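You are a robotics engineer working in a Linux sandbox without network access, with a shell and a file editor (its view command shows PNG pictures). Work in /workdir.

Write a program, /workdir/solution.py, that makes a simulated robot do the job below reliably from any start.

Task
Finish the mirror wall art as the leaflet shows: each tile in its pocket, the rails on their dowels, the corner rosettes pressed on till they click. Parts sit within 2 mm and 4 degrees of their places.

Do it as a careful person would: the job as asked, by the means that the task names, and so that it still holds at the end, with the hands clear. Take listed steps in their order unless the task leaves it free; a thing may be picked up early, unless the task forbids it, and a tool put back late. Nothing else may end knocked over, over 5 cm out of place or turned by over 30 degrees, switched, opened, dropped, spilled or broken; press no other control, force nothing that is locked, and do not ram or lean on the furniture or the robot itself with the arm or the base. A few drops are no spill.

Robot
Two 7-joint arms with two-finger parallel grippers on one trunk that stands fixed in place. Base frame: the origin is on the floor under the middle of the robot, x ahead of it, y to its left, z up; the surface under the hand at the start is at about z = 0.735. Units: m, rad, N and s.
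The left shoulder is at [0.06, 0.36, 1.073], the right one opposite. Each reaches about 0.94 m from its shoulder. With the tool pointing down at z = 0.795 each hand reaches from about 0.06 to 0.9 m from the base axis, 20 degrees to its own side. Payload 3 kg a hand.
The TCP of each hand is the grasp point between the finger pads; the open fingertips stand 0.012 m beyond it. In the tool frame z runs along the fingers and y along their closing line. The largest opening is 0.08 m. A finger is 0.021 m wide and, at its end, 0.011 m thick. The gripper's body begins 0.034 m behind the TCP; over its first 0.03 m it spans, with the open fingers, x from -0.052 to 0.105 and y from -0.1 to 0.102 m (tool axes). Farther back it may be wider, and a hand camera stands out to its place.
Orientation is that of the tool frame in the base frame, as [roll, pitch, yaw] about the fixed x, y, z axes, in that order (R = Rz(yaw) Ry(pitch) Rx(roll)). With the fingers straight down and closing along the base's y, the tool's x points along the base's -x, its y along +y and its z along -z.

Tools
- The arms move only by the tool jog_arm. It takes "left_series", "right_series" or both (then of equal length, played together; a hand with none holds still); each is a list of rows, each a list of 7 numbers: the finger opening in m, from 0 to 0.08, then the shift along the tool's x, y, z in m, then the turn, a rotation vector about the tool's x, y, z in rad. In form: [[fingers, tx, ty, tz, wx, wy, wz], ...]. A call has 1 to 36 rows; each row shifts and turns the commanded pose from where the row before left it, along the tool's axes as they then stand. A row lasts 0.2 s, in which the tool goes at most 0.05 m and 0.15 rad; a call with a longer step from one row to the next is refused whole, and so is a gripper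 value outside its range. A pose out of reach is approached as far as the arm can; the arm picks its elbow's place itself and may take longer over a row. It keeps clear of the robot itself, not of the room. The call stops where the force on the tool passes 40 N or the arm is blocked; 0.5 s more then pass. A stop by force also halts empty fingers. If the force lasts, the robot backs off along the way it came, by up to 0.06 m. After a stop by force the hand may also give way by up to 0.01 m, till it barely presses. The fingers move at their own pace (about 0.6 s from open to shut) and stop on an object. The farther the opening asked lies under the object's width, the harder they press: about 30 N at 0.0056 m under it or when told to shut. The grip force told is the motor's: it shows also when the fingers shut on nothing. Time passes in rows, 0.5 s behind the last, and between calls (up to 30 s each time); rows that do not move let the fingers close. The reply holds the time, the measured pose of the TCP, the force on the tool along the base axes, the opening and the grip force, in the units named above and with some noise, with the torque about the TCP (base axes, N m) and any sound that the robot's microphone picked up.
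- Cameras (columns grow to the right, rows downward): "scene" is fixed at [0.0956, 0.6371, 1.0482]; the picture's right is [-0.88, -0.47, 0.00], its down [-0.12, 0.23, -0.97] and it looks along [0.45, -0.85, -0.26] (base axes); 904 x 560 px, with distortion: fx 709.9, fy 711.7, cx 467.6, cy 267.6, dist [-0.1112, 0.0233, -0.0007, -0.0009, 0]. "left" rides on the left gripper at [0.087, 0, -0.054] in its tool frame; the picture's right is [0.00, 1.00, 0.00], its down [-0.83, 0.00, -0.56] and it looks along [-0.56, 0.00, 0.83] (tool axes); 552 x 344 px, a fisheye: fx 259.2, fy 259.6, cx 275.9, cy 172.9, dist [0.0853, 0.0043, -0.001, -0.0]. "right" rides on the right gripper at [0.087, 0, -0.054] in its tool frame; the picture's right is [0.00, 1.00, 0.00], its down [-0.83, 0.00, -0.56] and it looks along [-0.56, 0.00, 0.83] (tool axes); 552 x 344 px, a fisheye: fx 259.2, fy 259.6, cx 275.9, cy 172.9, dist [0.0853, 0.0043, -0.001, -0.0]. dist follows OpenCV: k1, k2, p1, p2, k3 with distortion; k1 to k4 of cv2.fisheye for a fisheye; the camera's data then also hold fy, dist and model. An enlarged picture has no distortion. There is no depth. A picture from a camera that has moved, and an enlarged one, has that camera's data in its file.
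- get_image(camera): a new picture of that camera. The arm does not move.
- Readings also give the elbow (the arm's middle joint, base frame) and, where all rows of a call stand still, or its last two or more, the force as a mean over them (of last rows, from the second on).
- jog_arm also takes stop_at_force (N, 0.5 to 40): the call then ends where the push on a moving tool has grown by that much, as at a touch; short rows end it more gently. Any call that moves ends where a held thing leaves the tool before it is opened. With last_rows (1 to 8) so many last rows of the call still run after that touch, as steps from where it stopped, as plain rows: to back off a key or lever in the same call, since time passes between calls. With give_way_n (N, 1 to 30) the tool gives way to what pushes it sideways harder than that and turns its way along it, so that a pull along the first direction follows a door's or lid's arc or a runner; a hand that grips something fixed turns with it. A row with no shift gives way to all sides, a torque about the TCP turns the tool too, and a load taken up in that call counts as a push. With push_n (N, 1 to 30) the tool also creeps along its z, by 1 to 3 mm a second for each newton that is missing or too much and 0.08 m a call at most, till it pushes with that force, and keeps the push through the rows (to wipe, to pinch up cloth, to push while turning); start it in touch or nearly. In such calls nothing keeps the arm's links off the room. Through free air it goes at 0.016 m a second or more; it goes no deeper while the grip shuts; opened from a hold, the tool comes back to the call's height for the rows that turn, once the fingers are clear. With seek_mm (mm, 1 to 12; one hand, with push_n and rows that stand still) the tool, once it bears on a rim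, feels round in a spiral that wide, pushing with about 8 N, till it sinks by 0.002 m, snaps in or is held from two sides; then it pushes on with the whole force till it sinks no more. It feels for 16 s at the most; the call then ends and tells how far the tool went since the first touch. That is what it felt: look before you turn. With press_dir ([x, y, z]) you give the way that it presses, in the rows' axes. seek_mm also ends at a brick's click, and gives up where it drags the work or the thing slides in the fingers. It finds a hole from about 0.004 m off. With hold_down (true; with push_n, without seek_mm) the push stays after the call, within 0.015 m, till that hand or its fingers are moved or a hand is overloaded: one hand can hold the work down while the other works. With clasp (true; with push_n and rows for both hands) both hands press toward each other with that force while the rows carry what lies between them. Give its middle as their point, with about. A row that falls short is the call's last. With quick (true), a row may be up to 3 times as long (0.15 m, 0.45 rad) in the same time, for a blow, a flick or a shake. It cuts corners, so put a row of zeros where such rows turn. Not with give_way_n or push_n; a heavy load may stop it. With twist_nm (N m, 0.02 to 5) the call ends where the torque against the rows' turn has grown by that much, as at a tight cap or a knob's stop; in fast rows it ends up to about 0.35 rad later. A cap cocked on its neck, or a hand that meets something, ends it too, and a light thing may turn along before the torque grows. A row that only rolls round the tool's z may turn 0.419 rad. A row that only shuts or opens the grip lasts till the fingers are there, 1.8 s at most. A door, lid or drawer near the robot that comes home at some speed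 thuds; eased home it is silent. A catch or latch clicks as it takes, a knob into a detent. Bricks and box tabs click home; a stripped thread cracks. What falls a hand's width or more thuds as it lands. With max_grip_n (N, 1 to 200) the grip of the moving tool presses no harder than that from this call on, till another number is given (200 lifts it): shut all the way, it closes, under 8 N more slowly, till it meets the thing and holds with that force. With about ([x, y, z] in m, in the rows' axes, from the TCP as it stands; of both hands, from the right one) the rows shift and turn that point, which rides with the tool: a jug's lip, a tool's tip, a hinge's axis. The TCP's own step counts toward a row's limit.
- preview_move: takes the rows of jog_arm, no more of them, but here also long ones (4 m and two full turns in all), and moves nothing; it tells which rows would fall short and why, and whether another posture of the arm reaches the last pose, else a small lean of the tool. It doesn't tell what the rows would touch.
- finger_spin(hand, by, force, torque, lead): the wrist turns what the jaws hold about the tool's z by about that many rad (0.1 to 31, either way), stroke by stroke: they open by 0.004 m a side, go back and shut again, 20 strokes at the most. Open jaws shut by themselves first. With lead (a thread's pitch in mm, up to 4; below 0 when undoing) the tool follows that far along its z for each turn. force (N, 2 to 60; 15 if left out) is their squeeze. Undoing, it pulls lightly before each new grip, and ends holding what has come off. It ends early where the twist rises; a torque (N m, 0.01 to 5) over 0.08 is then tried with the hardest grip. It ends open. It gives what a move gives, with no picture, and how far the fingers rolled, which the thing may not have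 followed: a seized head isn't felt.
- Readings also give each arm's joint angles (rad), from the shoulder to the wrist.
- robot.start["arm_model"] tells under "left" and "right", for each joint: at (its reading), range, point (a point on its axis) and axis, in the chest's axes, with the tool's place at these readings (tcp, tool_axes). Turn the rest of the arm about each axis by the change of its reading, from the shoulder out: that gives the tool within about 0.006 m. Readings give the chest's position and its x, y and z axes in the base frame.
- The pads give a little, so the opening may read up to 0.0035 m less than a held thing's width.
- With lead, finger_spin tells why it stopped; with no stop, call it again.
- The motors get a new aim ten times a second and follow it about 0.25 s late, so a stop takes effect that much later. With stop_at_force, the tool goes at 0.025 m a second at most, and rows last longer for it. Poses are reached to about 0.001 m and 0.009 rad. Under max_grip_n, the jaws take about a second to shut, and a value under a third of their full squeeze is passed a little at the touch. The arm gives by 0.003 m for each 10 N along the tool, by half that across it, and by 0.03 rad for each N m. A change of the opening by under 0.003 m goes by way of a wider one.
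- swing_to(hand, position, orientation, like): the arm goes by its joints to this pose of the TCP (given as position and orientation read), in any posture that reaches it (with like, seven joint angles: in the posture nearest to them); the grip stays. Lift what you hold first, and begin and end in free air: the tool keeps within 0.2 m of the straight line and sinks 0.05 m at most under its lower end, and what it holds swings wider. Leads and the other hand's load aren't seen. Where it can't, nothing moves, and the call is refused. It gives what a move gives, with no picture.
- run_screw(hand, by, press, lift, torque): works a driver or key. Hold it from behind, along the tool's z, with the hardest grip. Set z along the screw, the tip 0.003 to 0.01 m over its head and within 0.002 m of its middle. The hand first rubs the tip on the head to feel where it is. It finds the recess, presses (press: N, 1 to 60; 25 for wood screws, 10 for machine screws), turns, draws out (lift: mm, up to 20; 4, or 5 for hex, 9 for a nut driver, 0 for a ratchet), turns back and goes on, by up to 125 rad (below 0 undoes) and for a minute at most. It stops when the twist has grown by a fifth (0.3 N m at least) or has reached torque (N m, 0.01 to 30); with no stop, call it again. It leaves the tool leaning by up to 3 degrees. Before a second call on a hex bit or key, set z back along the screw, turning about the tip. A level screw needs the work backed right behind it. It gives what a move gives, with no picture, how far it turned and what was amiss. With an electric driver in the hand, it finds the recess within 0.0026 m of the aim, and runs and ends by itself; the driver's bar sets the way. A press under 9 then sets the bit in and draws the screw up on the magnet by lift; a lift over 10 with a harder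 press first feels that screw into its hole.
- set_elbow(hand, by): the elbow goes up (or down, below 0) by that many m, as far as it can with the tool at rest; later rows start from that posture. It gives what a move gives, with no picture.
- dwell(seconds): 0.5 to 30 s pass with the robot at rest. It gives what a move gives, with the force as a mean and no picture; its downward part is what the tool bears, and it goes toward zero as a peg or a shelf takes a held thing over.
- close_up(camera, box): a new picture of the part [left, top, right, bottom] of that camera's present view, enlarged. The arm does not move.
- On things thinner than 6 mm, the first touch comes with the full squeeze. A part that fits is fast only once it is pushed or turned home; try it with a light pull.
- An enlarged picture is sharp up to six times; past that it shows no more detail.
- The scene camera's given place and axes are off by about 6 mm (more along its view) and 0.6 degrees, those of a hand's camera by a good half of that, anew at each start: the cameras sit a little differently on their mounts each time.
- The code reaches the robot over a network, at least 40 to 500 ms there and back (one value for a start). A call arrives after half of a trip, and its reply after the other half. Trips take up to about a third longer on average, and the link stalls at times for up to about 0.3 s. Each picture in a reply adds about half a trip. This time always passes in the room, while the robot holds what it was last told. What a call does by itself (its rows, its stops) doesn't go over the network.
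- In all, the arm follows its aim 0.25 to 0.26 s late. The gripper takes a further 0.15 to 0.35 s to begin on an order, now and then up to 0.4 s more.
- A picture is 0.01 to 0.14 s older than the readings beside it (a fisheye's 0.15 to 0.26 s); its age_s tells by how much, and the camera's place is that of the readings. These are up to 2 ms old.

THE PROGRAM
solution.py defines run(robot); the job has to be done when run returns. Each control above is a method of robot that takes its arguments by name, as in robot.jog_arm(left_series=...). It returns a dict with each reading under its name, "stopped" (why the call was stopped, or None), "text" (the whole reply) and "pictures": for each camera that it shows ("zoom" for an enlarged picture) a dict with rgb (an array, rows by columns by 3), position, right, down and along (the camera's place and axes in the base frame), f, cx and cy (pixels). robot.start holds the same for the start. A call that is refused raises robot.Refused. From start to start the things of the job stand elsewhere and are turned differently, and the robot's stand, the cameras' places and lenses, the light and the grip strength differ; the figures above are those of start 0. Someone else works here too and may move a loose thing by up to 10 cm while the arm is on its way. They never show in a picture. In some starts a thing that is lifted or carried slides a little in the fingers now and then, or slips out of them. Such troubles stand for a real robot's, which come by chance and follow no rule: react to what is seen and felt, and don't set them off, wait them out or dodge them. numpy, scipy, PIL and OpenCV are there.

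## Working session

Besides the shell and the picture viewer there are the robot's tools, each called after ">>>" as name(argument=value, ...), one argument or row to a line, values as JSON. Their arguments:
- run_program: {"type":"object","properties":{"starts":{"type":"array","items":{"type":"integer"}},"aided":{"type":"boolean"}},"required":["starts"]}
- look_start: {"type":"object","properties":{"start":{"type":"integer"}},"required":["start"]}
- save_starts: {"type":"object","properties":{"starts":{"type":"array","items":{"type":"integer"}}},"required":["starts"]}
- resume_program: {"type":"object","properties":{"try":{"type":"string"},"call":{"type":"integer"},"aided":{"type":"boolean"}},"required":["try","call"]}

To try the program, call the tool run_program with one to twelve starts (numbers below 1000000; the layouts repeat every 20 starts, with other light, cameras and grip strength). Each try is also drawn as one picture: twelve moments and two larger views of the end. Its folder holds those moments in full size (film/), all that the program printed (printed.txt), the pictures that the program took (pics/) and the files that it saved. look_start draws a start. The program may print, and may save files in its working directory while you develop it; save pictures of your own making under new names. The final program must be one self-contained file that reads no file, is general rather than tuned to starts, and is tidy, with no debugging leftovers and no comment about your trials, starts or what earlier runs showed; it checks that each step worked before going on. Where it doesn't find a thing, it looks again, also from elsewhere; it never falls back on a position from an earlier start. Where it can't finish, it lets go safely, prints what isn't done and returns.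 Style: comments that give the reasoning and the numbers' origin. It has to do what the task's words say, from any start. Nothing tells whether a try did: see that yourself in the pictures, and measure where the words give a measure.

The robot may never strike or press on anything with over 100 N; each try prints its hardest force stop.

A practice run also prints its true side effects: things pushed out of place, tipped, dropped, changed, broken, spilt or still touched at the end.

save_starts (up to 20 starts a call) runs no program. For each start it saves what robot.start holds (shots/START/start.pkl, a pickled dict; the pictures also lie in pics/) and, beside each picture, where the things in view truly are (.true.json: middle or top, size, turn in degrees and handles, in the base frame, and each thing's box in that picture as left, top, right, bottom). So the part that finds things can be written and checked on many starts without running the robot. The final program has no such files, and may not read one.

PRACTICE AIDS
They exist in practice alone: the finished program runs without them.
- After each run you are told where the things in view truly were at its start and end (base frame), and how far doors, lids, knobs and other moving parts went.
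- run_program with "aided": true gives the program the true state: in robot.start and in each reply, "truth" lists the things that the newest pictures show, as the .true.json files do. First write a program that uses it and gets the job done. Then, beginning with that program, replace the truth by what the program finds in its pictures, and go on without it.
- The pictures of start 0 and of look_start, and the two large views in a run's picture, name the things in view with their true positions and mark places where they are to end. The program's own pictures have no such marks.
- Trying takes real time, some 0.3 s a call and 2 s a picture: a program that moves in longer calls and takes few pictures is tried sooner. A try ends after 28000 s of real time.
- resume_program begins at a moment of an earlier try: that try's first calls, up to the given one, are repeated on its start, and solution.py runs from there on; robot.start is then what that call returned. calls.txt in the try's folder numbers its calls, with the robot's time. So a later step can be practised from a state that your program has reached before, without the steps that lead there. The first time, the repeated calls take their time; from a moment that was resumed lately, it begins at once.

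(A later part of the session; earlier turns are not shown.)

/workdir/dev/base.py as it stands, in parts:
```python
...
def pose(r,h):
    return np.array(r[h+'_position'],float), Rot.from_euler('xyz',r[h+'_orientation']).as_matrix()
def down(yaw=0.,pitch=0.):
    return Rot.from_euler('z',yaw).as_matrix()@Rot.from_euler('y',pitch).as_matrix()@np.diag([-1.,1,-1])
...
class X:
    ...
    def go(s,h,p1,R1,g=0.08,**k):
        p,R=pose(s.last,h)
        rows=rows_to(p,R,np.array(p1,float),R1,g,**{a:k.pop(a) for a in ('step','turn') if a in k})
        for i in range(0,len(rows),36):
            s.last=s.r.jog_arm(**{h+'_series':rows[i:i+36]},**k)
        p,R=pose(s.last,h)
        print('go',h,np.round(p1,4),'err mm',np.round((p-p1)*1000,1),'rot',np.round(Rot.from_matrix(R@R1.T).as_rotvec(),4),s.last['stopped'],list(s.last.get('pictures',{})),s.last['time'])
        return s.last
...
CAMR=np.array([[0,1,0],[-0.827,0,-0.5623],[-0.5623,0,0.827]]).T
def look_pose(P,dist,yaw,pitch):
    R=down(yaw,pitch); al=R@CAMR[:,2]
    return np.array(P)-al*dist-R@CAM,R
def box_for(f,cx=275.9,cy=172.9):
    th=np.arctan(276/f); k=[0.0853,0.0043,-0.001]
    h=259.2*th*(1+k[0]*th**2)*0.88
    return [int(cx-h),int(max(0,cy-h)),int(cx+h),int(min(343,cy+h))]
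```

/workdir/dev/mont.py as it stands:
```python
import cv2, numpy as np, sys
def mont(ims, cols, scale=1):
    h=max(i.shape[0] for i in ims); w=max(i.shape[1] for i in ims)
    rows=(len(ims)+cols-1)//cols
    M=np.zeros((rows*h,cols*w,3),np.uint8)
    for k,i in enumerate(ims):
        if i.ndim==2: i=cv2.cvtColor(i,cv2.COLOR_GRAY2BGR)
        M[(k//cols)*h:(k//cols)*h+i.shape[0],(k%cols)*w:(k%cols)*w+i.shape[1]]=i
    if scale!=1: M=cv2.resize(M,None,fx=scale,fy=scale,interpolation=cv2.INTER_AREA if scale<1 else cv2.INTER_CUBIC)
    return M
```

```bash
cd /workdir; cat > dev/ba.py <<'E'
import pickle,glob,numpy as np,cv2,sys
from scipy.spatial.transform import Rotation as Rot
from scipy.optimize import least_squares
np.set_printoptions(suppress=True,linewidth=200,precision=4)
D='runs/005_start0/'
names=[f'r{i}' for i in range(11)]+[f'z{k}_{j}' for k in (1,6) for j in range(5)]+[f'l{i}' for i in range(6)]
V=[]
CAM=np.array([0.0868,0,-0.054]); CAMR=np.array([[0,1,0],[-0.8269,0,-0.5624],[-0.5624,0,0.8269]]).T
def orth(R):
    u,_,v=np.linalg.svd(R); return u@v
for n in names:
    r=pickle.load(open(D+n+'.pkl','rb')); z=r['pictures']['zoom']; h='left' if n[0]=='l' else 'right'
    Rt=Rot.from_euler('xyz',r['read'][h+'_orientation']).as_matrix()
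    V.append(dict(n=n,h=h,z=z,p=z['position'],R=orth(np.c_[z['right'],z['down'],z['along']]),p2=r['read'][h+'_position']+Rt@CAM,R2=orth(Rt@CAMR)))
def proj(v,p,R,P,df=0):
    q=(P-p)@R; return np.c_[v['z']['cx']+(1+df)*v['z']['f']*q[:,0]/q[:,2],v['z']['cy']+(1+df)*v['z']['f']*q[:,1]/q[:,2]]
RES=0.0004
def ortho(v,p,R,z,res=RES):
    xs=np.arange(0.37,0.62,res); ys=np.arange(-0.38,-0.05,res)
    X,Y=np.meshgrid(xs,ys,indexing='ij'); uv=proj(v,p,R,np.c_[X.ravel(),Y.ravel(),np.full(X.size,z)]).astype(np.float32).reshape(*X.shape,2)
    return cv2.remap(v['z']['rgb'],uv[...,0],uv[...,1],cv2.INTER_CUBIC),uv
if __name__=='__main__':
    Z=0.752
    O=[ortho(v,v['p'],v['R'],Z) for v in V]
    g=lambda im: cv2.cvtColor(im,cv2.COLOR_RGB2GRAY)
    sift=cv2.SIFT_create(3000,contrastThreshold=0.02)
    ref=g(O[0][0]); kr,dr=sift.detectAndCompute(ref,None)
    # homography per view by SIFT then ECC on painted area
    mask=np.zeros_like(ref); c=np.array([0.496,-0.216]); a=np.radians(-3); Rm=np.array([[np.cos(a),-np.sin(a)],[np.sin(a),np.cos(a)]])
    poly=(c+np.array([[-.075,-.113],[.075,-.113],[.075,.113],[-.075,.113]])@Rm.T-[0.37,-0.38])/RES
    cv2.fillPoly(mask,[poly[:,::-1].astype(np.int32)],255)
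    bright=(cv2.GaussianBlur(ref,(0,0),1.5)>110).astype(np.uint8); bright=cv2.erode(bright,np.ones((9,9),np.uint8))
    m=(mask>0)&(bright>0)
    hp=lambda im:(lambda f:np.clip(128+400*(cv2.GaussianBlur(f,(0,0),1.0)-cv2.GaussianBlur(f,(0,0),5)),0,255).astype(np.uint8))(np.log(im[...,2].astype(np.float32)+5)-np.log(im[...,0].astype(np.float32)+5))
    refh=hp(O[0][0])
    pts=cv2.goodFeaturesToTrack(refh,300,0.02,10,mask=m.astype(np.uint8),blockSize=15)
    obs=[]
    for i,(o,uv) in enumerate(O):
        k,d=sift.detectAndCompute(g(o),None); mm=[a for a,b in cv2.BFMatcher().knnMatch(dr,d,k=2) if a.distance<0.75*b.distance and mask[int(kr[a.queryIdx].pt[1]),int(kr[a.queryIdx].pt[0])]]
        if len(mm)<8: print(V[i]['n'],'few'); continue
        A,inl=cv2.estimateAffine2D(np.float32([kr[a.queryIdx].pt for a in mm]),np.float32([k[a.trainIdx].pt for a in mm]),ransacReprojThreshold=2)
        w=cv2.warpAffine(hp(o),A,ref.shape[::-1],flags=cv2.INTER_CUBIC|cv2.WARP_INVERSE_MAP)
        p1,st,err=cv2.calcOpticalFlowPyrLK(refh,w,pts,None,winSize=(21,21),maxLevel=0)
        for j in range(len(pts)):
            if not st[j] or np.linalg.norm(p1[j]-pts[j])>2: continue
            a=cv2.getRectSubPix(refh,(21,21),tuple(pts[j,0].tolist())).astype(float).ravel(); b=cv2.getRectSubPix(w,(21,21),tuple(p1[j,0].tolist())).astype(float).ravel()
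            if b.std()<1 or np.corrcoef(a,b)[0,1]<0.85: continue
            q=A@[*p1[j,0],1]; u=proj(V[i],V[i]['p'],V[i]['R'],np.array([[0.37+q[1]*RES,-0.38+q[0]*RES,Z]]))[0]
            if (u>15).all() and (u<537).all(): obs.append((i,j,*u))
        print(V[i]['n'],inl.sum(),sum(o[0]==i for o in obs),A[:,2])
    pickle.dump((np.array(obs),np.c_[0.37+pts[:,0,1]*RES,-0.38+pts[:,0,0]*RES]),open('dev/obs.pkl','wb'))
E
python3 dev/ba.py
cat > dev/ba2.py <<'E'
from ba import *
obs,P0=pickle.load(open('dev/obs.pkl','rb'))
def solve(key,hands,off=0.0,usef=False,usew=False):
    ob=obs[[V[int(i)]['h'] in hands for i in obs[:,0]]]
    def cam(v,x):
        k=0 if v['h']=='right' else 1; e=x[1+6*k:7+6*k]; p,R=(v['p'],v['R']) if key=='cam' else (v['p2'],v['R2'])
        return p+R@e[:3]+(x[14:17] if (usew and k) else 0),R@Rot.from_rotvec(e[3:]).as_matrix()
    def res(x,full=False):
        G=np.zeros((len(ob),2)); 
        for i in np.unique(ob[:,0]).astype(int):
            v=V[i]; m=ob[:,0]==i; p,R=cam(v,x); f=v['z']['f']*(1+(x[13] if usef else 0))
            d=np.c_[(ob[m,2]+off-v['z']['cx'])/f,(ob[m,3]+off-v['z']['cy'])/f,np.ones(m.sum())]@R.T
            G[m]=(p+d*((x[0]-p[2])/d[:,2])[:,None])[:,:2]
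        j=ob[:,1].astype(int); M=np.c_[np.bincount(j,G[:,0]),np.bincount(j,G[:,1])]/np.maximum(1,np.bincount(j))[:,None]
        r=(G-M[j])*1000
        return r if full else np.r_[r.ravel(),x[1:]*0.1]
    s=least_squares(res,np.r_[0.752,np.zeros(16)],loss='soft_l1',f_scale=0.2,x_scale=0.001)
    r=res(s.x,True)
    print(key,hands,off,'rms',np.sqrt((r**2).mean()).round(3),'z',s.x[0].round(5),'R',s.x[1:7]*1000,'L',s.x[7:13]*1000,'f',s.x[13].round(4),s.x[14:]*1000)
    print('   ',' '.join(f"{V[i]['n']}:{np.round(np.median(r[ob[:,0]==i],0),2)}" for i in np.unique(ob[:,0]).astype(int)))
    return s.x,cam
if __name__=='__main__':
    solve('cam',['right']); solve('cam',['right'],0.5); solve('tcp',['right'],0.5);solve('cam',['right'],0.5,True); solve('cam',['left'],0.5); solve('tcp',['left'],0.5); solve('cam',['left','right'],0.5,usew=True);solve('tcp',['left','right'],0.5,usew=True)
E
cd /workdir; PYTHONPATH=dev python3 dev/ba2.py
```

```text
r0 1541 65 [-0. -0.]
r1 456 63 [-3.2035  4.3241]
r2 631 65 [-9.0117 -5.6831]
r3 634 65 [-5.9942 -2.9211]
r4 347 58 [-13.7888  -9.1154]
r5 754 65 [3.2699 3.4435]
r6 590 65 [ 6.1677 -1.7317]
r7 407 61 [ 8.7341 -7.3811]
r8 496 63 [ 2.0017 -8.3915]
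r9 489 63 [  5.8688 -11.6186]
r10 537 65 [ 6.5958 -3.1684]
z1_0 44 0 [-0.5729  0.4687]
z1_1 108 38 [-0.4672 -0.1888]
z1_2 120 15 [-0.258   0.3898]
z1_3 72 4 [-0.4554  1.2258]
z1_4 99 7 [0.4793 0.1869]
z6_0 51 0 [2.5408 3.0041]
z6_1 173 39 [3.3064 3.7338]
z6_2 146 17 [2.7486 3.7602]
z6_3 69 3 [3.5398 3.55  ]
z6_4 252 16 [3.255  3.5558]
l0 419 63 [-2.4507 -6.6762]
l1 559 64 [  0.021  -11.2686]
l2 336 59 [  8.4834 -16.1838]
l3 507 63 [ 10.5999 -16.159 ]
l4 459 63 [ 17.6361 -11.1852]
l5 359 61 [  1.604  -12.2862]Traceback (most recent call last):
  File "/workdir/dev/ba2.py", line 1, in <module>
    from ba import *
  File "/workdir/dev/ba.py", line 1, in <module>
    import pickle,glob,numpy as np,cv2,sys
ModuleNotFoundError: No module named 'cv2'
```

```bash
cd /workdir; echo $PYTHONPATH; python3 dev/ba2.py
```

```text
cam ['right'] 0.0 rms 0.135 z 0.75628 R [ 1.3372 -1.6447  5.0861  2.6976 -3.459   5.9323] L [0. 0. 0. 0. 0. 0.] f 0.0 [0. 0. 0.]
    r0:[-0.05  0.16] r1:[0.04 0.11] r2:[-0.09 -0.15] r3:[0.13 0.15] r4:[-0.27 -0.06] r5:[-0.   -0.19] r6:[-0.   -0.05] r7:[ 0.09 -0.04] r8:[0.12 0.1 ] r9:[-0.09 -0.12] r10:[-0.07 -0.01] z1_1:[0.09 0.22] z1_2:[0.04 0.15] z1_3:[0.05 0.26] z1_4:[0.08 0.24] z6_1:[ 0.1 -0.1] z6_2:[ 0.09 -0.16] z6_3:[ 0.   -0.04] z6_4:[ 0.05 -0.14]
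cam ['right'] 0.5 rms 0.13 z 0.75636 R [ 1.0107 -1.9546  4.9855  2.5249 -3.1705  4.4069] L [0. 0. 0. 0. 0. 0.] f 0.0 [0. 0. 0.]
    r0:[-0.01  0.2 ] r1:[0.02 0.12] r2:[-0.06 -0.14] r3:[0.18 0.16] r4:[-0.2  -0.02] r5:[ 0.05 -0.13] r6:[-0.   -0.01] r7:[ 0.08 -0.03] r8:[0.14 0.12] r9:[-0.11 -0.14] r10:[-0.07  0.01] z1_1:[-0.02  0.08] z1_2:[-0.1   0.04] z1_3:[-0.07  0.12] z1_4:[-0.04  0.11] z6_1:[ 0.03 -0.17] z6_2:[-0.   -0.21] z6_3:[-0.07 -0.12] z6_4:[-0.01 -0.2 ]
tcp ['right'] 0.5 rms 0.158 z 0.75626 R [ 0.9045 -1.9373  4.9228  2.6732 -3.1227  2.7678] L [0. 0. 0. 0. 0. 0.] f 0.0 [0. 0. 0.]
    r0:[0.22 0.13] r1:[-0.06 -0.11] r2:[-0.1   0.04] r3:[-0.01  0.04] r4:[-0.24 -0.01] r5:[-0.03  0.04] r6:[ 0.08 -0.04] r7:[0.24 0.06] r8:[-0.08 -0.02] r9:[ 0.08 -0.22] r10:[-0.28  0.15] z1_1:[0.19 0.01] z1_2:[ 0.27 -0.04] z1_3:[0.14 0.1 ] z1_4:[0.19 0.02] z6_1:[-0.02 -0.06] z6_2:[-0.16  0.07] z6_3:[-0.17 -0.04] z6_4:[-0.07 -0.06]
cam ['right'] 0.5 rms 0.127 z 0.7566 R [ 1.0474 -1.9034  4.7157  2.786  -3.2814  4.282 ] L [0. 0. 0. 0. 0. 0.] f -0.0095 [0. 0. 0.]
    r0:[-0.01  0.21] r1:[-0.03  0.06] r2:[-0.05 -0.16] r3:[0.21 0.16] r4:[-0.14 -0.02] r5:[ 0.03 -0.12] r6:[-0.01 -0.03] r7:[0.05 0.02] r8:[0.14 0.12] r9:[-0.09 -0.11] r10:[-0.07  0.  ] z1_1:[-0.02  0.1 ] z1_2:[-0.09  0.04] z1_3:[-0.07  0.12] z1_4:[-0.03  0.13] z6_1:[ 0.01 -0.17] z6_2:[-0.02 -0.2 ] z6_3:[-0.09 -0.13] z6_4:[-0.03 -0.2 ]
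cam ['left'] 0.5 rms 0.126 z 0.75545 R [-0. -0. -0. -0.  0. -0.] L [ 2.4463  2.5185  0.812   3.213   5.175  -2.1314] f 0.0 [0. 0. 0.]
    l0:[ 0.05 -0.16] l1:[-0.06 -0.02] l2:[-0.08 -0.03] l3:[0.02 0.04] l4:[-0.05 -0.04] l5:[0.13 0.23]
tcp ['left'] 0.5 rms 0.127 z 0.75594 R [-0.  0. -0. -0. -0.  0.] L [3.0643 2.4017 2.649  3.0446 3.2493 0.3458] f 0.0 [0. 0. 0.]
    l0:[-0.11 -0.09] l1:[ 0.06 -0.02] l2:[-0.08 -0.12] l3:[ 0.05 -0.02] l4:[0.02 0.09] l5:[0.06 0.14]
cam ['left', 'right'] 0.5 rms 0.132 z 0.75636 R [ 1.0081 -1.9516  4.9381  2.5327 -3.1603  4.745 ] L [ 2.318   2.5045  1.2256  3.1441  5.6051 -4.3213] f 0.0 [-0.1459  0.9882  0.8609]
    r0:[-0.01  0.19] r1:[0.03 0.12] r2:[-0.06 -0.14] r3:[0.18 0.15] r4:[-0.2  -0.04] r5:[ 0.05 -0.12] r6:[-0.   -0.02] r7:[ 0.08 -0.04] r8:[0.14 0.12] r9:[-0.11 -0.14] r10:[-0.07  0.01] z1_1:[-0.03  0.08] z1_2:[-0.1   0.03] z1_3:[-0.08  0.12] z1_4:[-0.04  0.11] z6_1:[ 0.04 -0.17] z6_2:[-0.   -0.21] z6_3:[-0.07 -0.13] z6_4:[-0.01 -0.2 ] l0:[ 0.05 -0.16] l1:[-0.07 -0.02] l2:[-0.08 -0.03] l3:[0.02 0.02] l4:[-0.05 -0.03] l5:[0.13 0.26]
tcp ['left', 'right'] 0.5 rms 0.152 z 0.75627 R [ 0.9101 -1.9325  4.9682  2.6833 -3.1335  4.2196] L [ 2.8316  2.3557  2.291   2.8488  4.0878 -5.4014] f 0.0 [-0.0786 -0.0747  0.2317]
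    r0:[0.22 0.12] r1:[-0.05 -0.11] r2:[-0.1   0.05] r3:[-0.01  0.04] r4:[-0.25 -0.01] r5:[-0.04  0.04] r6:[ 0.07 -0.05] r7:[0.24 0.07] r8:[-0.08 -0.03] r9:[ 0.09 -0.23] r10:[-0.29  0.16] z1_1:[0.19 0.01] z1_2:[ 0.26 -0.04] z1_3:[0.14 0.1 ] z1_4:[0.2  0.01] z6_1:[-0.02 -0.06] z6_2:[-0.16  0.06] z6_3:[-0.17 -0.03] z6_4:[-0.07 -0.07] l0:[-0.12 -0.1 ] l1:[ 0.05 -0.02] l2:[-0.08 -0.1 ] l3:[ 0.01 -0.01] l4:[0.02 0.07] l5:[0.08 0.17]
```

```bash
cd /workdir; cat > dev/geo.py <<'E'
from ba2 import *
import io,contextlib
with contextlib.redirect_stdout(io.StringIO()): x,cam=solve('cam',['left','right'],0.5,usew=True)
for v in V: v['pt'],v['Rt']=cam(v,x)
pickle.dump((V,x),open('dev/views.pkl','wb'))
E
python3 dev/geo.py; cat > dev/geo2.py <<'E'
import pickle,numpy as np,cv2
from scipy.spatial.transform import Rotation as Rot
from scipy.optimize import least_squares
from scipy.ndimage import map_coordinates
np.set_printoptions(suppress=True,linewidth=200,precision=2)
V,x=pickle.load(open('dev/views.pkl','rb'))
def proj(v,P):
    q=(P-v['pt'])@v['Rt']; z=v['z']; return np.stack([z['cx']-.5+z['f']*q[...,0]/q[...,2],z['cy']-.5+z['f']*q[...,1]/q[...,2]],-1)
C=np.array([0.496,-0.216]); A=np.radians(-3.0)
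def W(uv,z,C=C,A=A):
    # panel frame: u along the long side to the robot's right, v away from the robot
    uv=np.asarray(uv,float); U=np.array([np.sin(A),-np.cos(A)]); Vv=np.array([np.cos(A),np.sin(A)])
    xy=C+uv[...,:1]*U+uv[...,1:2]*Vv
    return np.concatenate([xy,np.broadcast_to(np.asarray(z,float),xy.shape[:-1])[...,None]],-1)
def ortho(v,z,res=0.0002,C=C,A=A):
    u,w=np.meshgrid(np.arange(-.16,.16,res),np.arange(.12,-.12,-res)); q=proj(v,W(np.stack([u,w],-1),z,C,A)).astype(np.float32)
    ok=(q>1).all(-1)&(q<550).all(-1)
    return cv2.remap(v['z']['rgb'],q[...,0],q[...,1],cv2.INTER_CUBIC),ok
if __name__=='__main__':
    S=0;N=0
    for v in V:
        if v['n'] in('r0','r5','r3','r6','r10','r9') or v['n'][0]=='z':
            o,ok=ortho(v,0.7563); w=ok*(10. if v['n'][0]=='z' else 1); S=S+o*w[...,None]; N=N+w
    o=(S/np.maximum(N,1)[...,None]).astype(np.uint8); cv2.imwrite('dev/panel_ortho.png',o[...,::-1])
E
python3 dev/geo2.py
```

```text
(no output)
```

View /workdir/dev/panel_ortho.png

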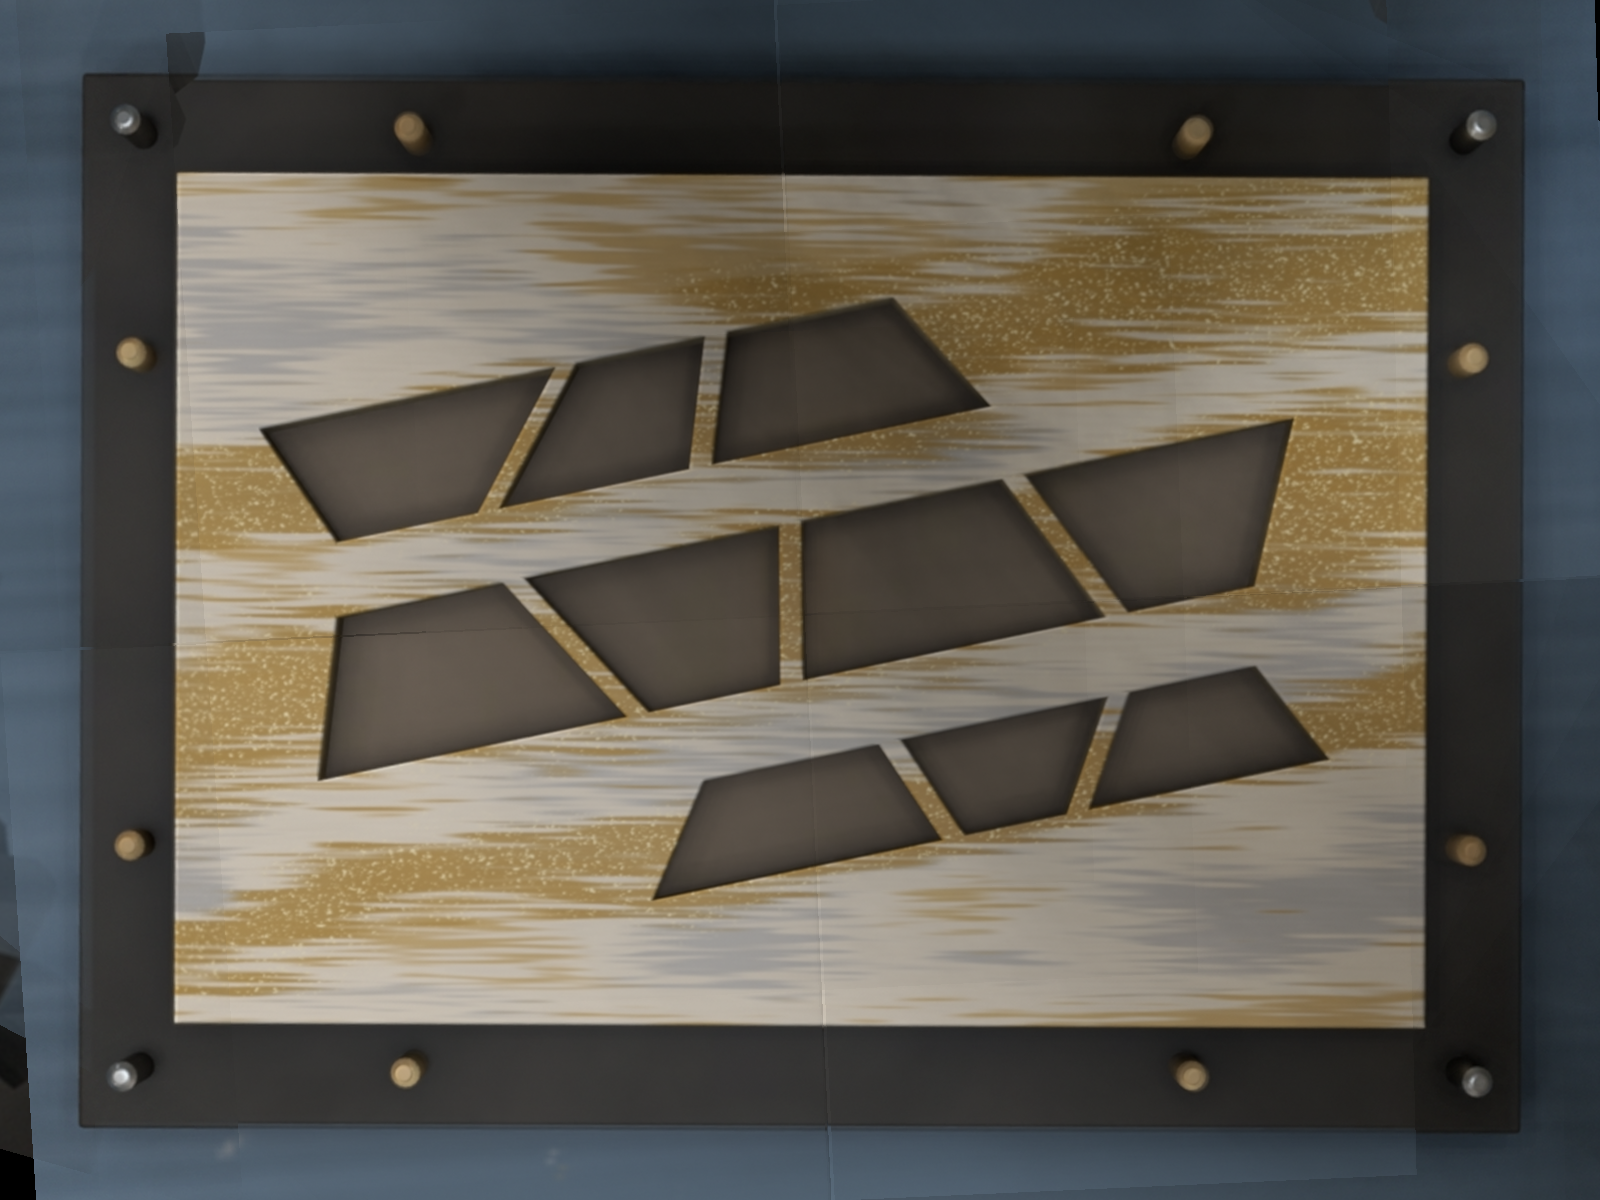

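```bash
cd /workdir; cat > dev/geo3.py <<'E'
from geo2 import *
px={'face':[(176,172),(1429,178),(1425,1027),(174,1022)],
'g58':[(260,429),(555,367),(479,512),(337,542)],'s45':[(575,363),(705,336),(690,468),(499,508)],'b55':[(727,331),(893,297),(991,405),(712,463)],
'b61':[(337,617),(504,582),(627,716),(318,780)],'s50':[(526,577),(779,525),(780,684),(648,712)],'g60':[(802,521),(1003,479),(1105,616),(803,679)],'s53':[(1026,474),(1294,418),(1255,586),(1128,611)],
's57':[(704,780),(880,744),(943,839),(652,900)],'b40':[(902,739),(1107,697),(1068,814),(964,834)],'g47':[(1129,691),(1256,666),(1329,759),(1089,808)]}
Z=0.7563
def lum(v): return v['z']['rgb'].astype(np.float32)@np.float32([.5,.4,.1])
for v in V: v['L']=lum(v); v['Lin']=(v['L']/255)**2.2
out={}
for n,p in px.items():
    P=np.array([(-.16+a*.0002,.12-b*.0002) for a,b in p]); lines=[]
    for i in range(4):
        a,b=P[i],P[(i+1)%4]; t=(b-a)/np.linalg.norm(b-a); nrm=np.array([-t[1],t[0]])  # outward
        s=np.linspace(0.12,0.88,30); base=a+(b-a)*s[:,None]; o=np.linspace(-.0016,.0016,65); R=[];Wt=[]
        for v in V:
            if v['h']!='right': continue
            q=proj(v,W(base[:,None]+o[None,:,None]*nrm,Z))
            ok=((q>3)&(q<548)).all((1,2))
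            # only occluding edges (wall hidden)
            nw=W(nrm,0)-W(0*nrm,0); view=v['pt']-W((a+b)/2,Z); side=view@nw/view[2]*(1 if n!='face' else -1)
            if ok.sum()<10 or side<-0.05: continue
            pr=map_coordinates(v['L'],[q[ok,:,1],q[ok,:,0]],order=3); g=np.gradient(pr,axis=1)*(1 if n!='face' else -1)
            g=np.maximum(g-0.5*g.max(1,keepdims=True),0); e=(g*o).sum(1)/g.sum(1)
            c=np.polyfit(s[ok]-.5,e,1); R.append(c); Wt.append(v['z']['f']/np.linalg.norm(view)*ok.sum())
        if not R: print('none',n,i); R=[[0,0]];Wt=[1]
        c=np.average(R,0,Wt); lines.append((a+nrm*(c[1]-.5*c[0]),b+nrm*(c[1]+.5*c[0])))
    cs=[]
    for i in range(4):
        (a,b),(c,d)=lines[i-1],lines[i]; k=np.linalg.solve(np.c_[b-a,c-d],c-a); cs.append(a+k[0]*(b-a))
    out[n]=np.array(cs)*1000
f=out['face']; c=f.mean(0); d=f[1]-f[0]+f[2]-f[3]; ang=np.arctan2(d[1],d[0]); print(c,np.degrees(ang))
rot=lambda a:np.array([[np.cos(a),-np.sin(a)],[np.sin(a),np.cos(a)]])
# leaflet's orientation = turned by 180 here
for n in out: out[n]=-(out[n]-c)@rot(ang)
print('face',out['face'].ravel())
angs=[]
for n in list(out)[1:]:
    P=out[n]; angs+= [np.arctan2(*(P[0]-P[1])[::-1]),np.arctan2(*(P[3]-P[2])[::-1])]
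print(np.degrees(angs)); ra=np.mean(angs); print(np.degrees(ra))
for n in list(out)[1:]:
    Q=out[n]@rot(ra); print(n,Q.ravel(),'len',np.ptp(Q[:,0]).round(2),'w',(Q[2:,1].mean()-Q[:2,1].mean()).round(2),'slant',np.degrees([np.arctan((Q[2,0]-Q[1,0])/(Q[2,1]-Q[1,1])),np.arctan((Q[3,0]-Q[0,0])/(Q[3,1]-Q[0,1]))]))
print(W(c/1000,Z),np.degrees(A+ang))
pickle.dump((out,ra,W(c/1000,Z)[:2],A+ang),open('dev/pockets.pkl','wb'))
E
python3 dev/geo3.py
```

```text
none g58 0
none s45 0
none b55 0
[-0.03  0.04] -0.24447000824430523
face [ 125.08  -85.1  -125.06  -85.   -125.05   85.    125.03   85.1 ]
[12.11 11.89 11.98 12.06 11.82 12.07 12.02 12.01 12.16 11.79 11.63 12.01 11.93 11.77 11.94 11.99 11.94 11.99 12.03 11.95]
11.955147014977024
g58 [ 99.1  -55.36  38.67 -55.53  59.65 -30.21  88.79 -30.25] len 60.43 w 25.22 slant [ 39.65 -22.34]
s45 [ 34.32 -55.5    8.14 -55.51  16.49 -30.29  55.45 -30.22] len 47.31 w 25.25 slant [18.31 39.9 ]
b55 [  3.59 -55.6  -30.56 -55.52 -45.21 -30.33  12.21 -30.22] len 57.42 w 25.28 slant [-30.19  18.77]
b61 [ 91.64 -15.35  57.47 -15.39  38.74  15.72 101.92  15.78] len 63.17 w 31.12 slant [-31.05  18.26]
s50 [ 53.13 -15.31   1.14 -15.49   7.37  15.77  34.62  15.69] len 51.99 w 31.13 slant [ 11.27 -30.85]
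g60 [ -3.32 -15.6  -44.67 -15.37 -59.15  15.65   2.93  15.72] len 62.08 w 31.17 slant [-25.01  11.3 ]
s53 [ -48.86  -15.62 -104.04  -15.6   -89.54   15.63  -63.4    15.54] len 55.17 w 31.19 slant [ 24.9 -25. ]
s57 [ 26.39  31.32  -9.5   31.33 -18.08  52.66  41.3   52.7 ] len 59.38 w 21.36 slant [-21.91  34.88]
b40 [-14.03  31.27 -56.31  31.28 -43.53  52.66 -22.42  52.68] len 42.29 w 21.39 slant [ 30.87 -21.42]
g47 [-60.58  31.28 -86.52  31.25 -97.26  52.62 -47.81  52.62] len 49.45 w 21.36 slant [-26.67  30.9 ]
[ 0.5  -0.22  0.76] -3.2444700082443054
```

```bash
cd /workdir; cat > dev/geo4.py <<'E'
from geo2 import *
import sys; sys.path.insert(0,'dev')
from mont import mont
out,ra,C,A=pickle.load(open('dev/pockets.pkl','rb'))
def orth(R):
    u,_,v=np.linalg.svd(R); return u@v
def load(n,h='right'):
    z=pickle.load(open(f'runs/004_start0/{n}.pkl','rb'))['pictures']['zoom']; R=orth(np.c_[z['right'],z['down'],z['along']]); k=0 if h=='right' else 1; e=x[1+6*k:7+6*k]
    return dict(z=z,pt=z['position']+R@e[:3]+(x[14:17] if k else 0),Rt=R@Rot.from_rotvec(e[3:]).as_matrix())
def ray(v,u,w):
    z=v['z']; return v['Rt']@[(u+.5-z['cx'])/z['f'],(w+.5-z['cy'])/z['f'],1]
def onz(v,u,w,Z):
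    d=ray(v,u,w); return v['pt']+d*(Z-v['pt'][2])/d[2]
def topanel(P):
    U=np.array([np.sin(A),-np.cos(A)]); Vv=np.array([np.cos(A),np.sin(A)]); return np.array([(P[:2]-C)@U,(P[:2]-C)@Vv,P[2]-0.735])*1000
def height(v,u,w,xy):
    d=ray(v,u,w); t=((xy[:2]-v['pt'][:2])@d[:2])/(d[:2]@d[:2]); return (v['pt'][2]+t*d[2]-0.735)*1000
F=lambda u,w,k:(551-(u-552*(k%4)),551-(w-552*(k//4)))
if __name__=='__main__':
    v=load('p0'); c=onz(v,*F(158,111,0),0.7563); print('face corner',topanel(c),'mid',height(v,*F(148,153,0),c),'foot',height(v,*F(137,208,0),c))
    b=onz(v,*F(497,546,0),0.7353); print('base corner foot',topanel(b),'top',height(v,*F(512,495,0),b))
    for Z in (0.754,0.755,0.756,0.757,0.758): print('stud top',topanel(onz(v,*F(331,239,0),Z)),'dowel top',topanel(onz(load('p1'),*F(852,191,1),Z-.002)))
    v=load('p2'); c=onz(v,*F(1631,171,2),0.7563); print('pocket floor',height(v,*F(1628,208,2),c))
    # triangulate tops of dowels and studs over the calibration views
    for name,uv in [('stud',(135,-95)),('stud',(-135,95)),('dl',(78,-95)),('dl',(-78,-95)),('dl',(78,95)),('ds',(135,-49)),('ds',(-135,49))]:
        best=[]
        for Z in np.arange(0.750,0.760,0.0005):
            u,w=np.meshgrid(np.arange(-6,6,.1),np.arange(-6,6,.1)); P=W(np.stack([u+uv[0],w+uv[1]],-1)/1000,Z,C,A); ims=[]
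            for v in V:
                q=proj(v,P).astype(np.float32)
                if q.min()>0 and q.max()<551 and v['n'][0]!='l': ims.append(cv2.remap(v['z']['rgb'][...,0].astype(np.float32),q[...,0],q[...,1],cv2.INTER_CUBIC))
            m=np.median(ims,0); m=np.maximum(m-np.percentile(m,99)*0.7,0); best.append((round(Z-.735,4),m.sum().round(),((m*u).sum()/m.sum()+uv[0]).round(2),((m*w).sum()/m.sum()+uv[1]).round(2)))
        print(name,max(best,key=lambda b:b[1]))
    ims=[]
    for n,h in [('q0','right'),('q2','right'),('r0','left'),('r1','left'),('p3','right'),('p0','right')]:
        im=load(n,h)['z']['rgb'][::-1,::-1,::-1]; ims.append(np.clip(255*(im/255.)**0.6,0,255).astype(np.uint8))
    cv2.imwrite('dev/t.png',mont(ims,3))
E
python3 dev/geo4.py
```

```text
face corner [125.59 -84.67  21.3 ] mid 16.14156014177692 foot 9.138358776419109
base corner foot [ 150.63 -107.3     0.3 ] top 6.871631189438121
stud top [137.31 -94.17  19.  ] dowel top [ 80.65 -95.8   17.  ]
stud top [136.95 -94.9   20.  ] dowel top [ 80.73 -96.51  18.  ]
stud top [136.6  -95.64  21.  ] dowel top [ 80.81 -97.22  19.  ]
stud top [136.24 -96.37  22.  ] dowel top [ 80.89 -97.92  20.  ]
stud top [135.89 -97.1   23.  ] dowel top [ 80.98 -98.63  21.  ]
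pocket floor 16.431594572043572
stud (np.float64(0.025), np.float32(31635.0), np.float64(133.07), np.float64(-94.93))
stud (np.float64(0.025), np.float32(26325.0), np.float64(-134.06), np.float64(93.41))
dl (np.float64(0.015), np.float32(51893.0), np.float64(80.32), np.float64(-96.87))
dl (np.float64(0.017), np.float32(60960.0), np.float64(-79.88), np.float64(-96.24))
dl (np.float64(0.0165), np.float32(64928.0), np.float64(79.85), np.float64(95.63))
ds (np.float64(0.015), np.float32(55983.0), np.float64(136.54), np.float64(-50.3))
ds (np.float64(0.015), np.float32(66344.0), np.float64(-137.31), np.float64(50.05))
```

View /workdir/dev/t.png

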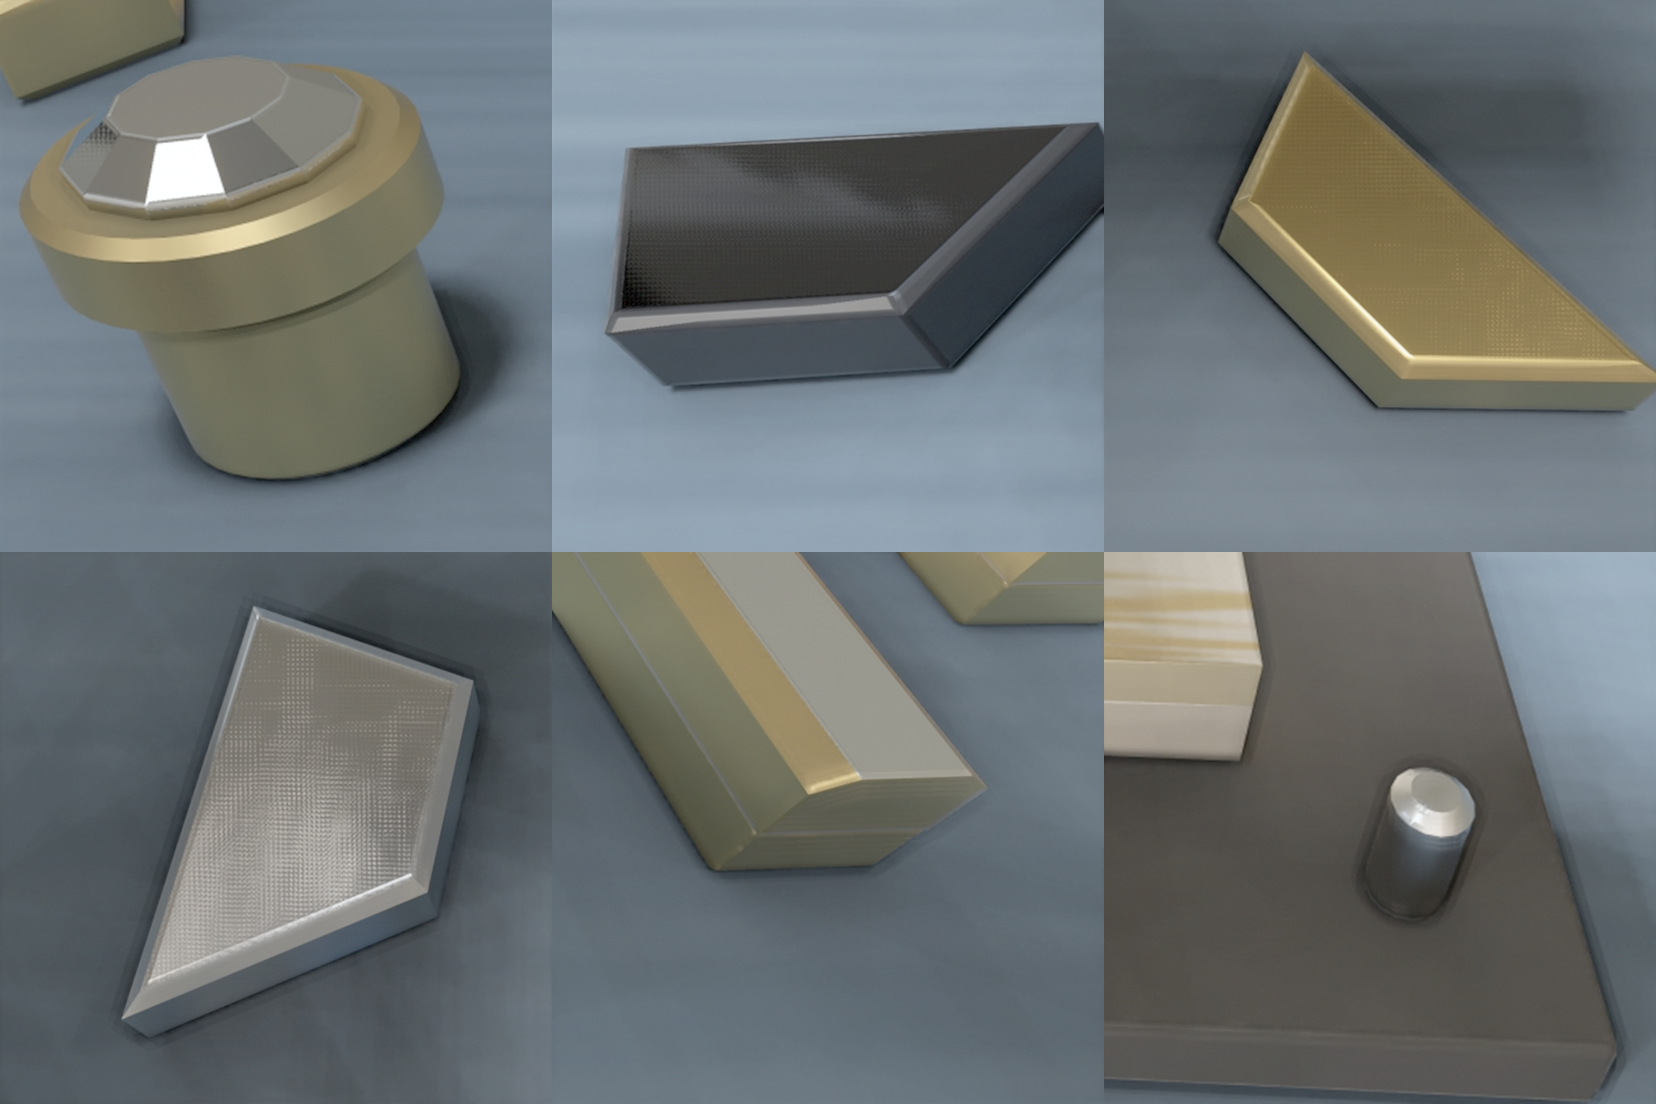

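```bash
cd /workdir
cat dev/base.py > solution.py; cat >> solution.py <<'E'
def cam_pose(C,yaw,pitch):
    R=down(yaw,pitch); return np.array(C)-R@CAM,R
def run(robot):
    x=X(robot); out={}
    def shot(n,h,box):
        r0=x.last=robot.dwell(seconds=0.5)
        r=robot.close_up(camera=h,box=box); z=r['pictures']['zoom']; z['read']={k:v for k,v in r0.items() if k not in('text','truth')}; z['hand']=h
        z['rgb']=cv2.imencode('.png',z['rgb'])[1]; out[n]=z; print(n,z['f'],z['cx'],z['cy'])
    P=[t for t in robot.start['truth'] if 'panel' in t['name']] if isinstance(robot.start['truth'],list) else [t for t in robot.start['truth']['things'] if 'panel' in t['name']]
    P=np.array(P[0]['centre'])+[0,0,0.01]
    for h in ('left','right'):
        p,R=pose(x.last,h); x.go(h,[p[0],p[1],1.08],R)
    B=[126,0,426,290]
    x.go('left',*cam_pose([0.52,0.14,1.16],0,0.1)); shot('s0','left',B)
    x.go('left',*cam_pose([0.36,0.16,1.18],0,0.5)); shot('s1','left',B)
    x.go('left',[0.30,0.42,1.08],down())
    x.go('right',*cam_pose([0.36,-0.46,1.18],0,0.5)); shot('s2','right',B)
    x.go('right',*cam_pose([0.52,-0.44,1.16],0,0.1)); shot('s3','right',B)
    x.go('right',*cam_pose([0.52,-0.16,1.16],0,0.1)); shot('s4','right',B)
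    x.go('right',*cam_pose([0.36,-0.16,1.18],0,0.5)); shot('s5','right',B)
    for k,(yaw,pitch,d) in enumerate([(0,0.55,0.3),(1.57,0.1,0.26),(0,0.1,0.22),(-1.57,0.45,0.26)]):
        x.go('right',*look_pose(P,d,yaw,pitch)); shot(f'c{k}','right',box_for(276/(0.16/d)))
    pickle.dump(out,open('survey.pkl','wb'))
E
```

```text
(no output)
```

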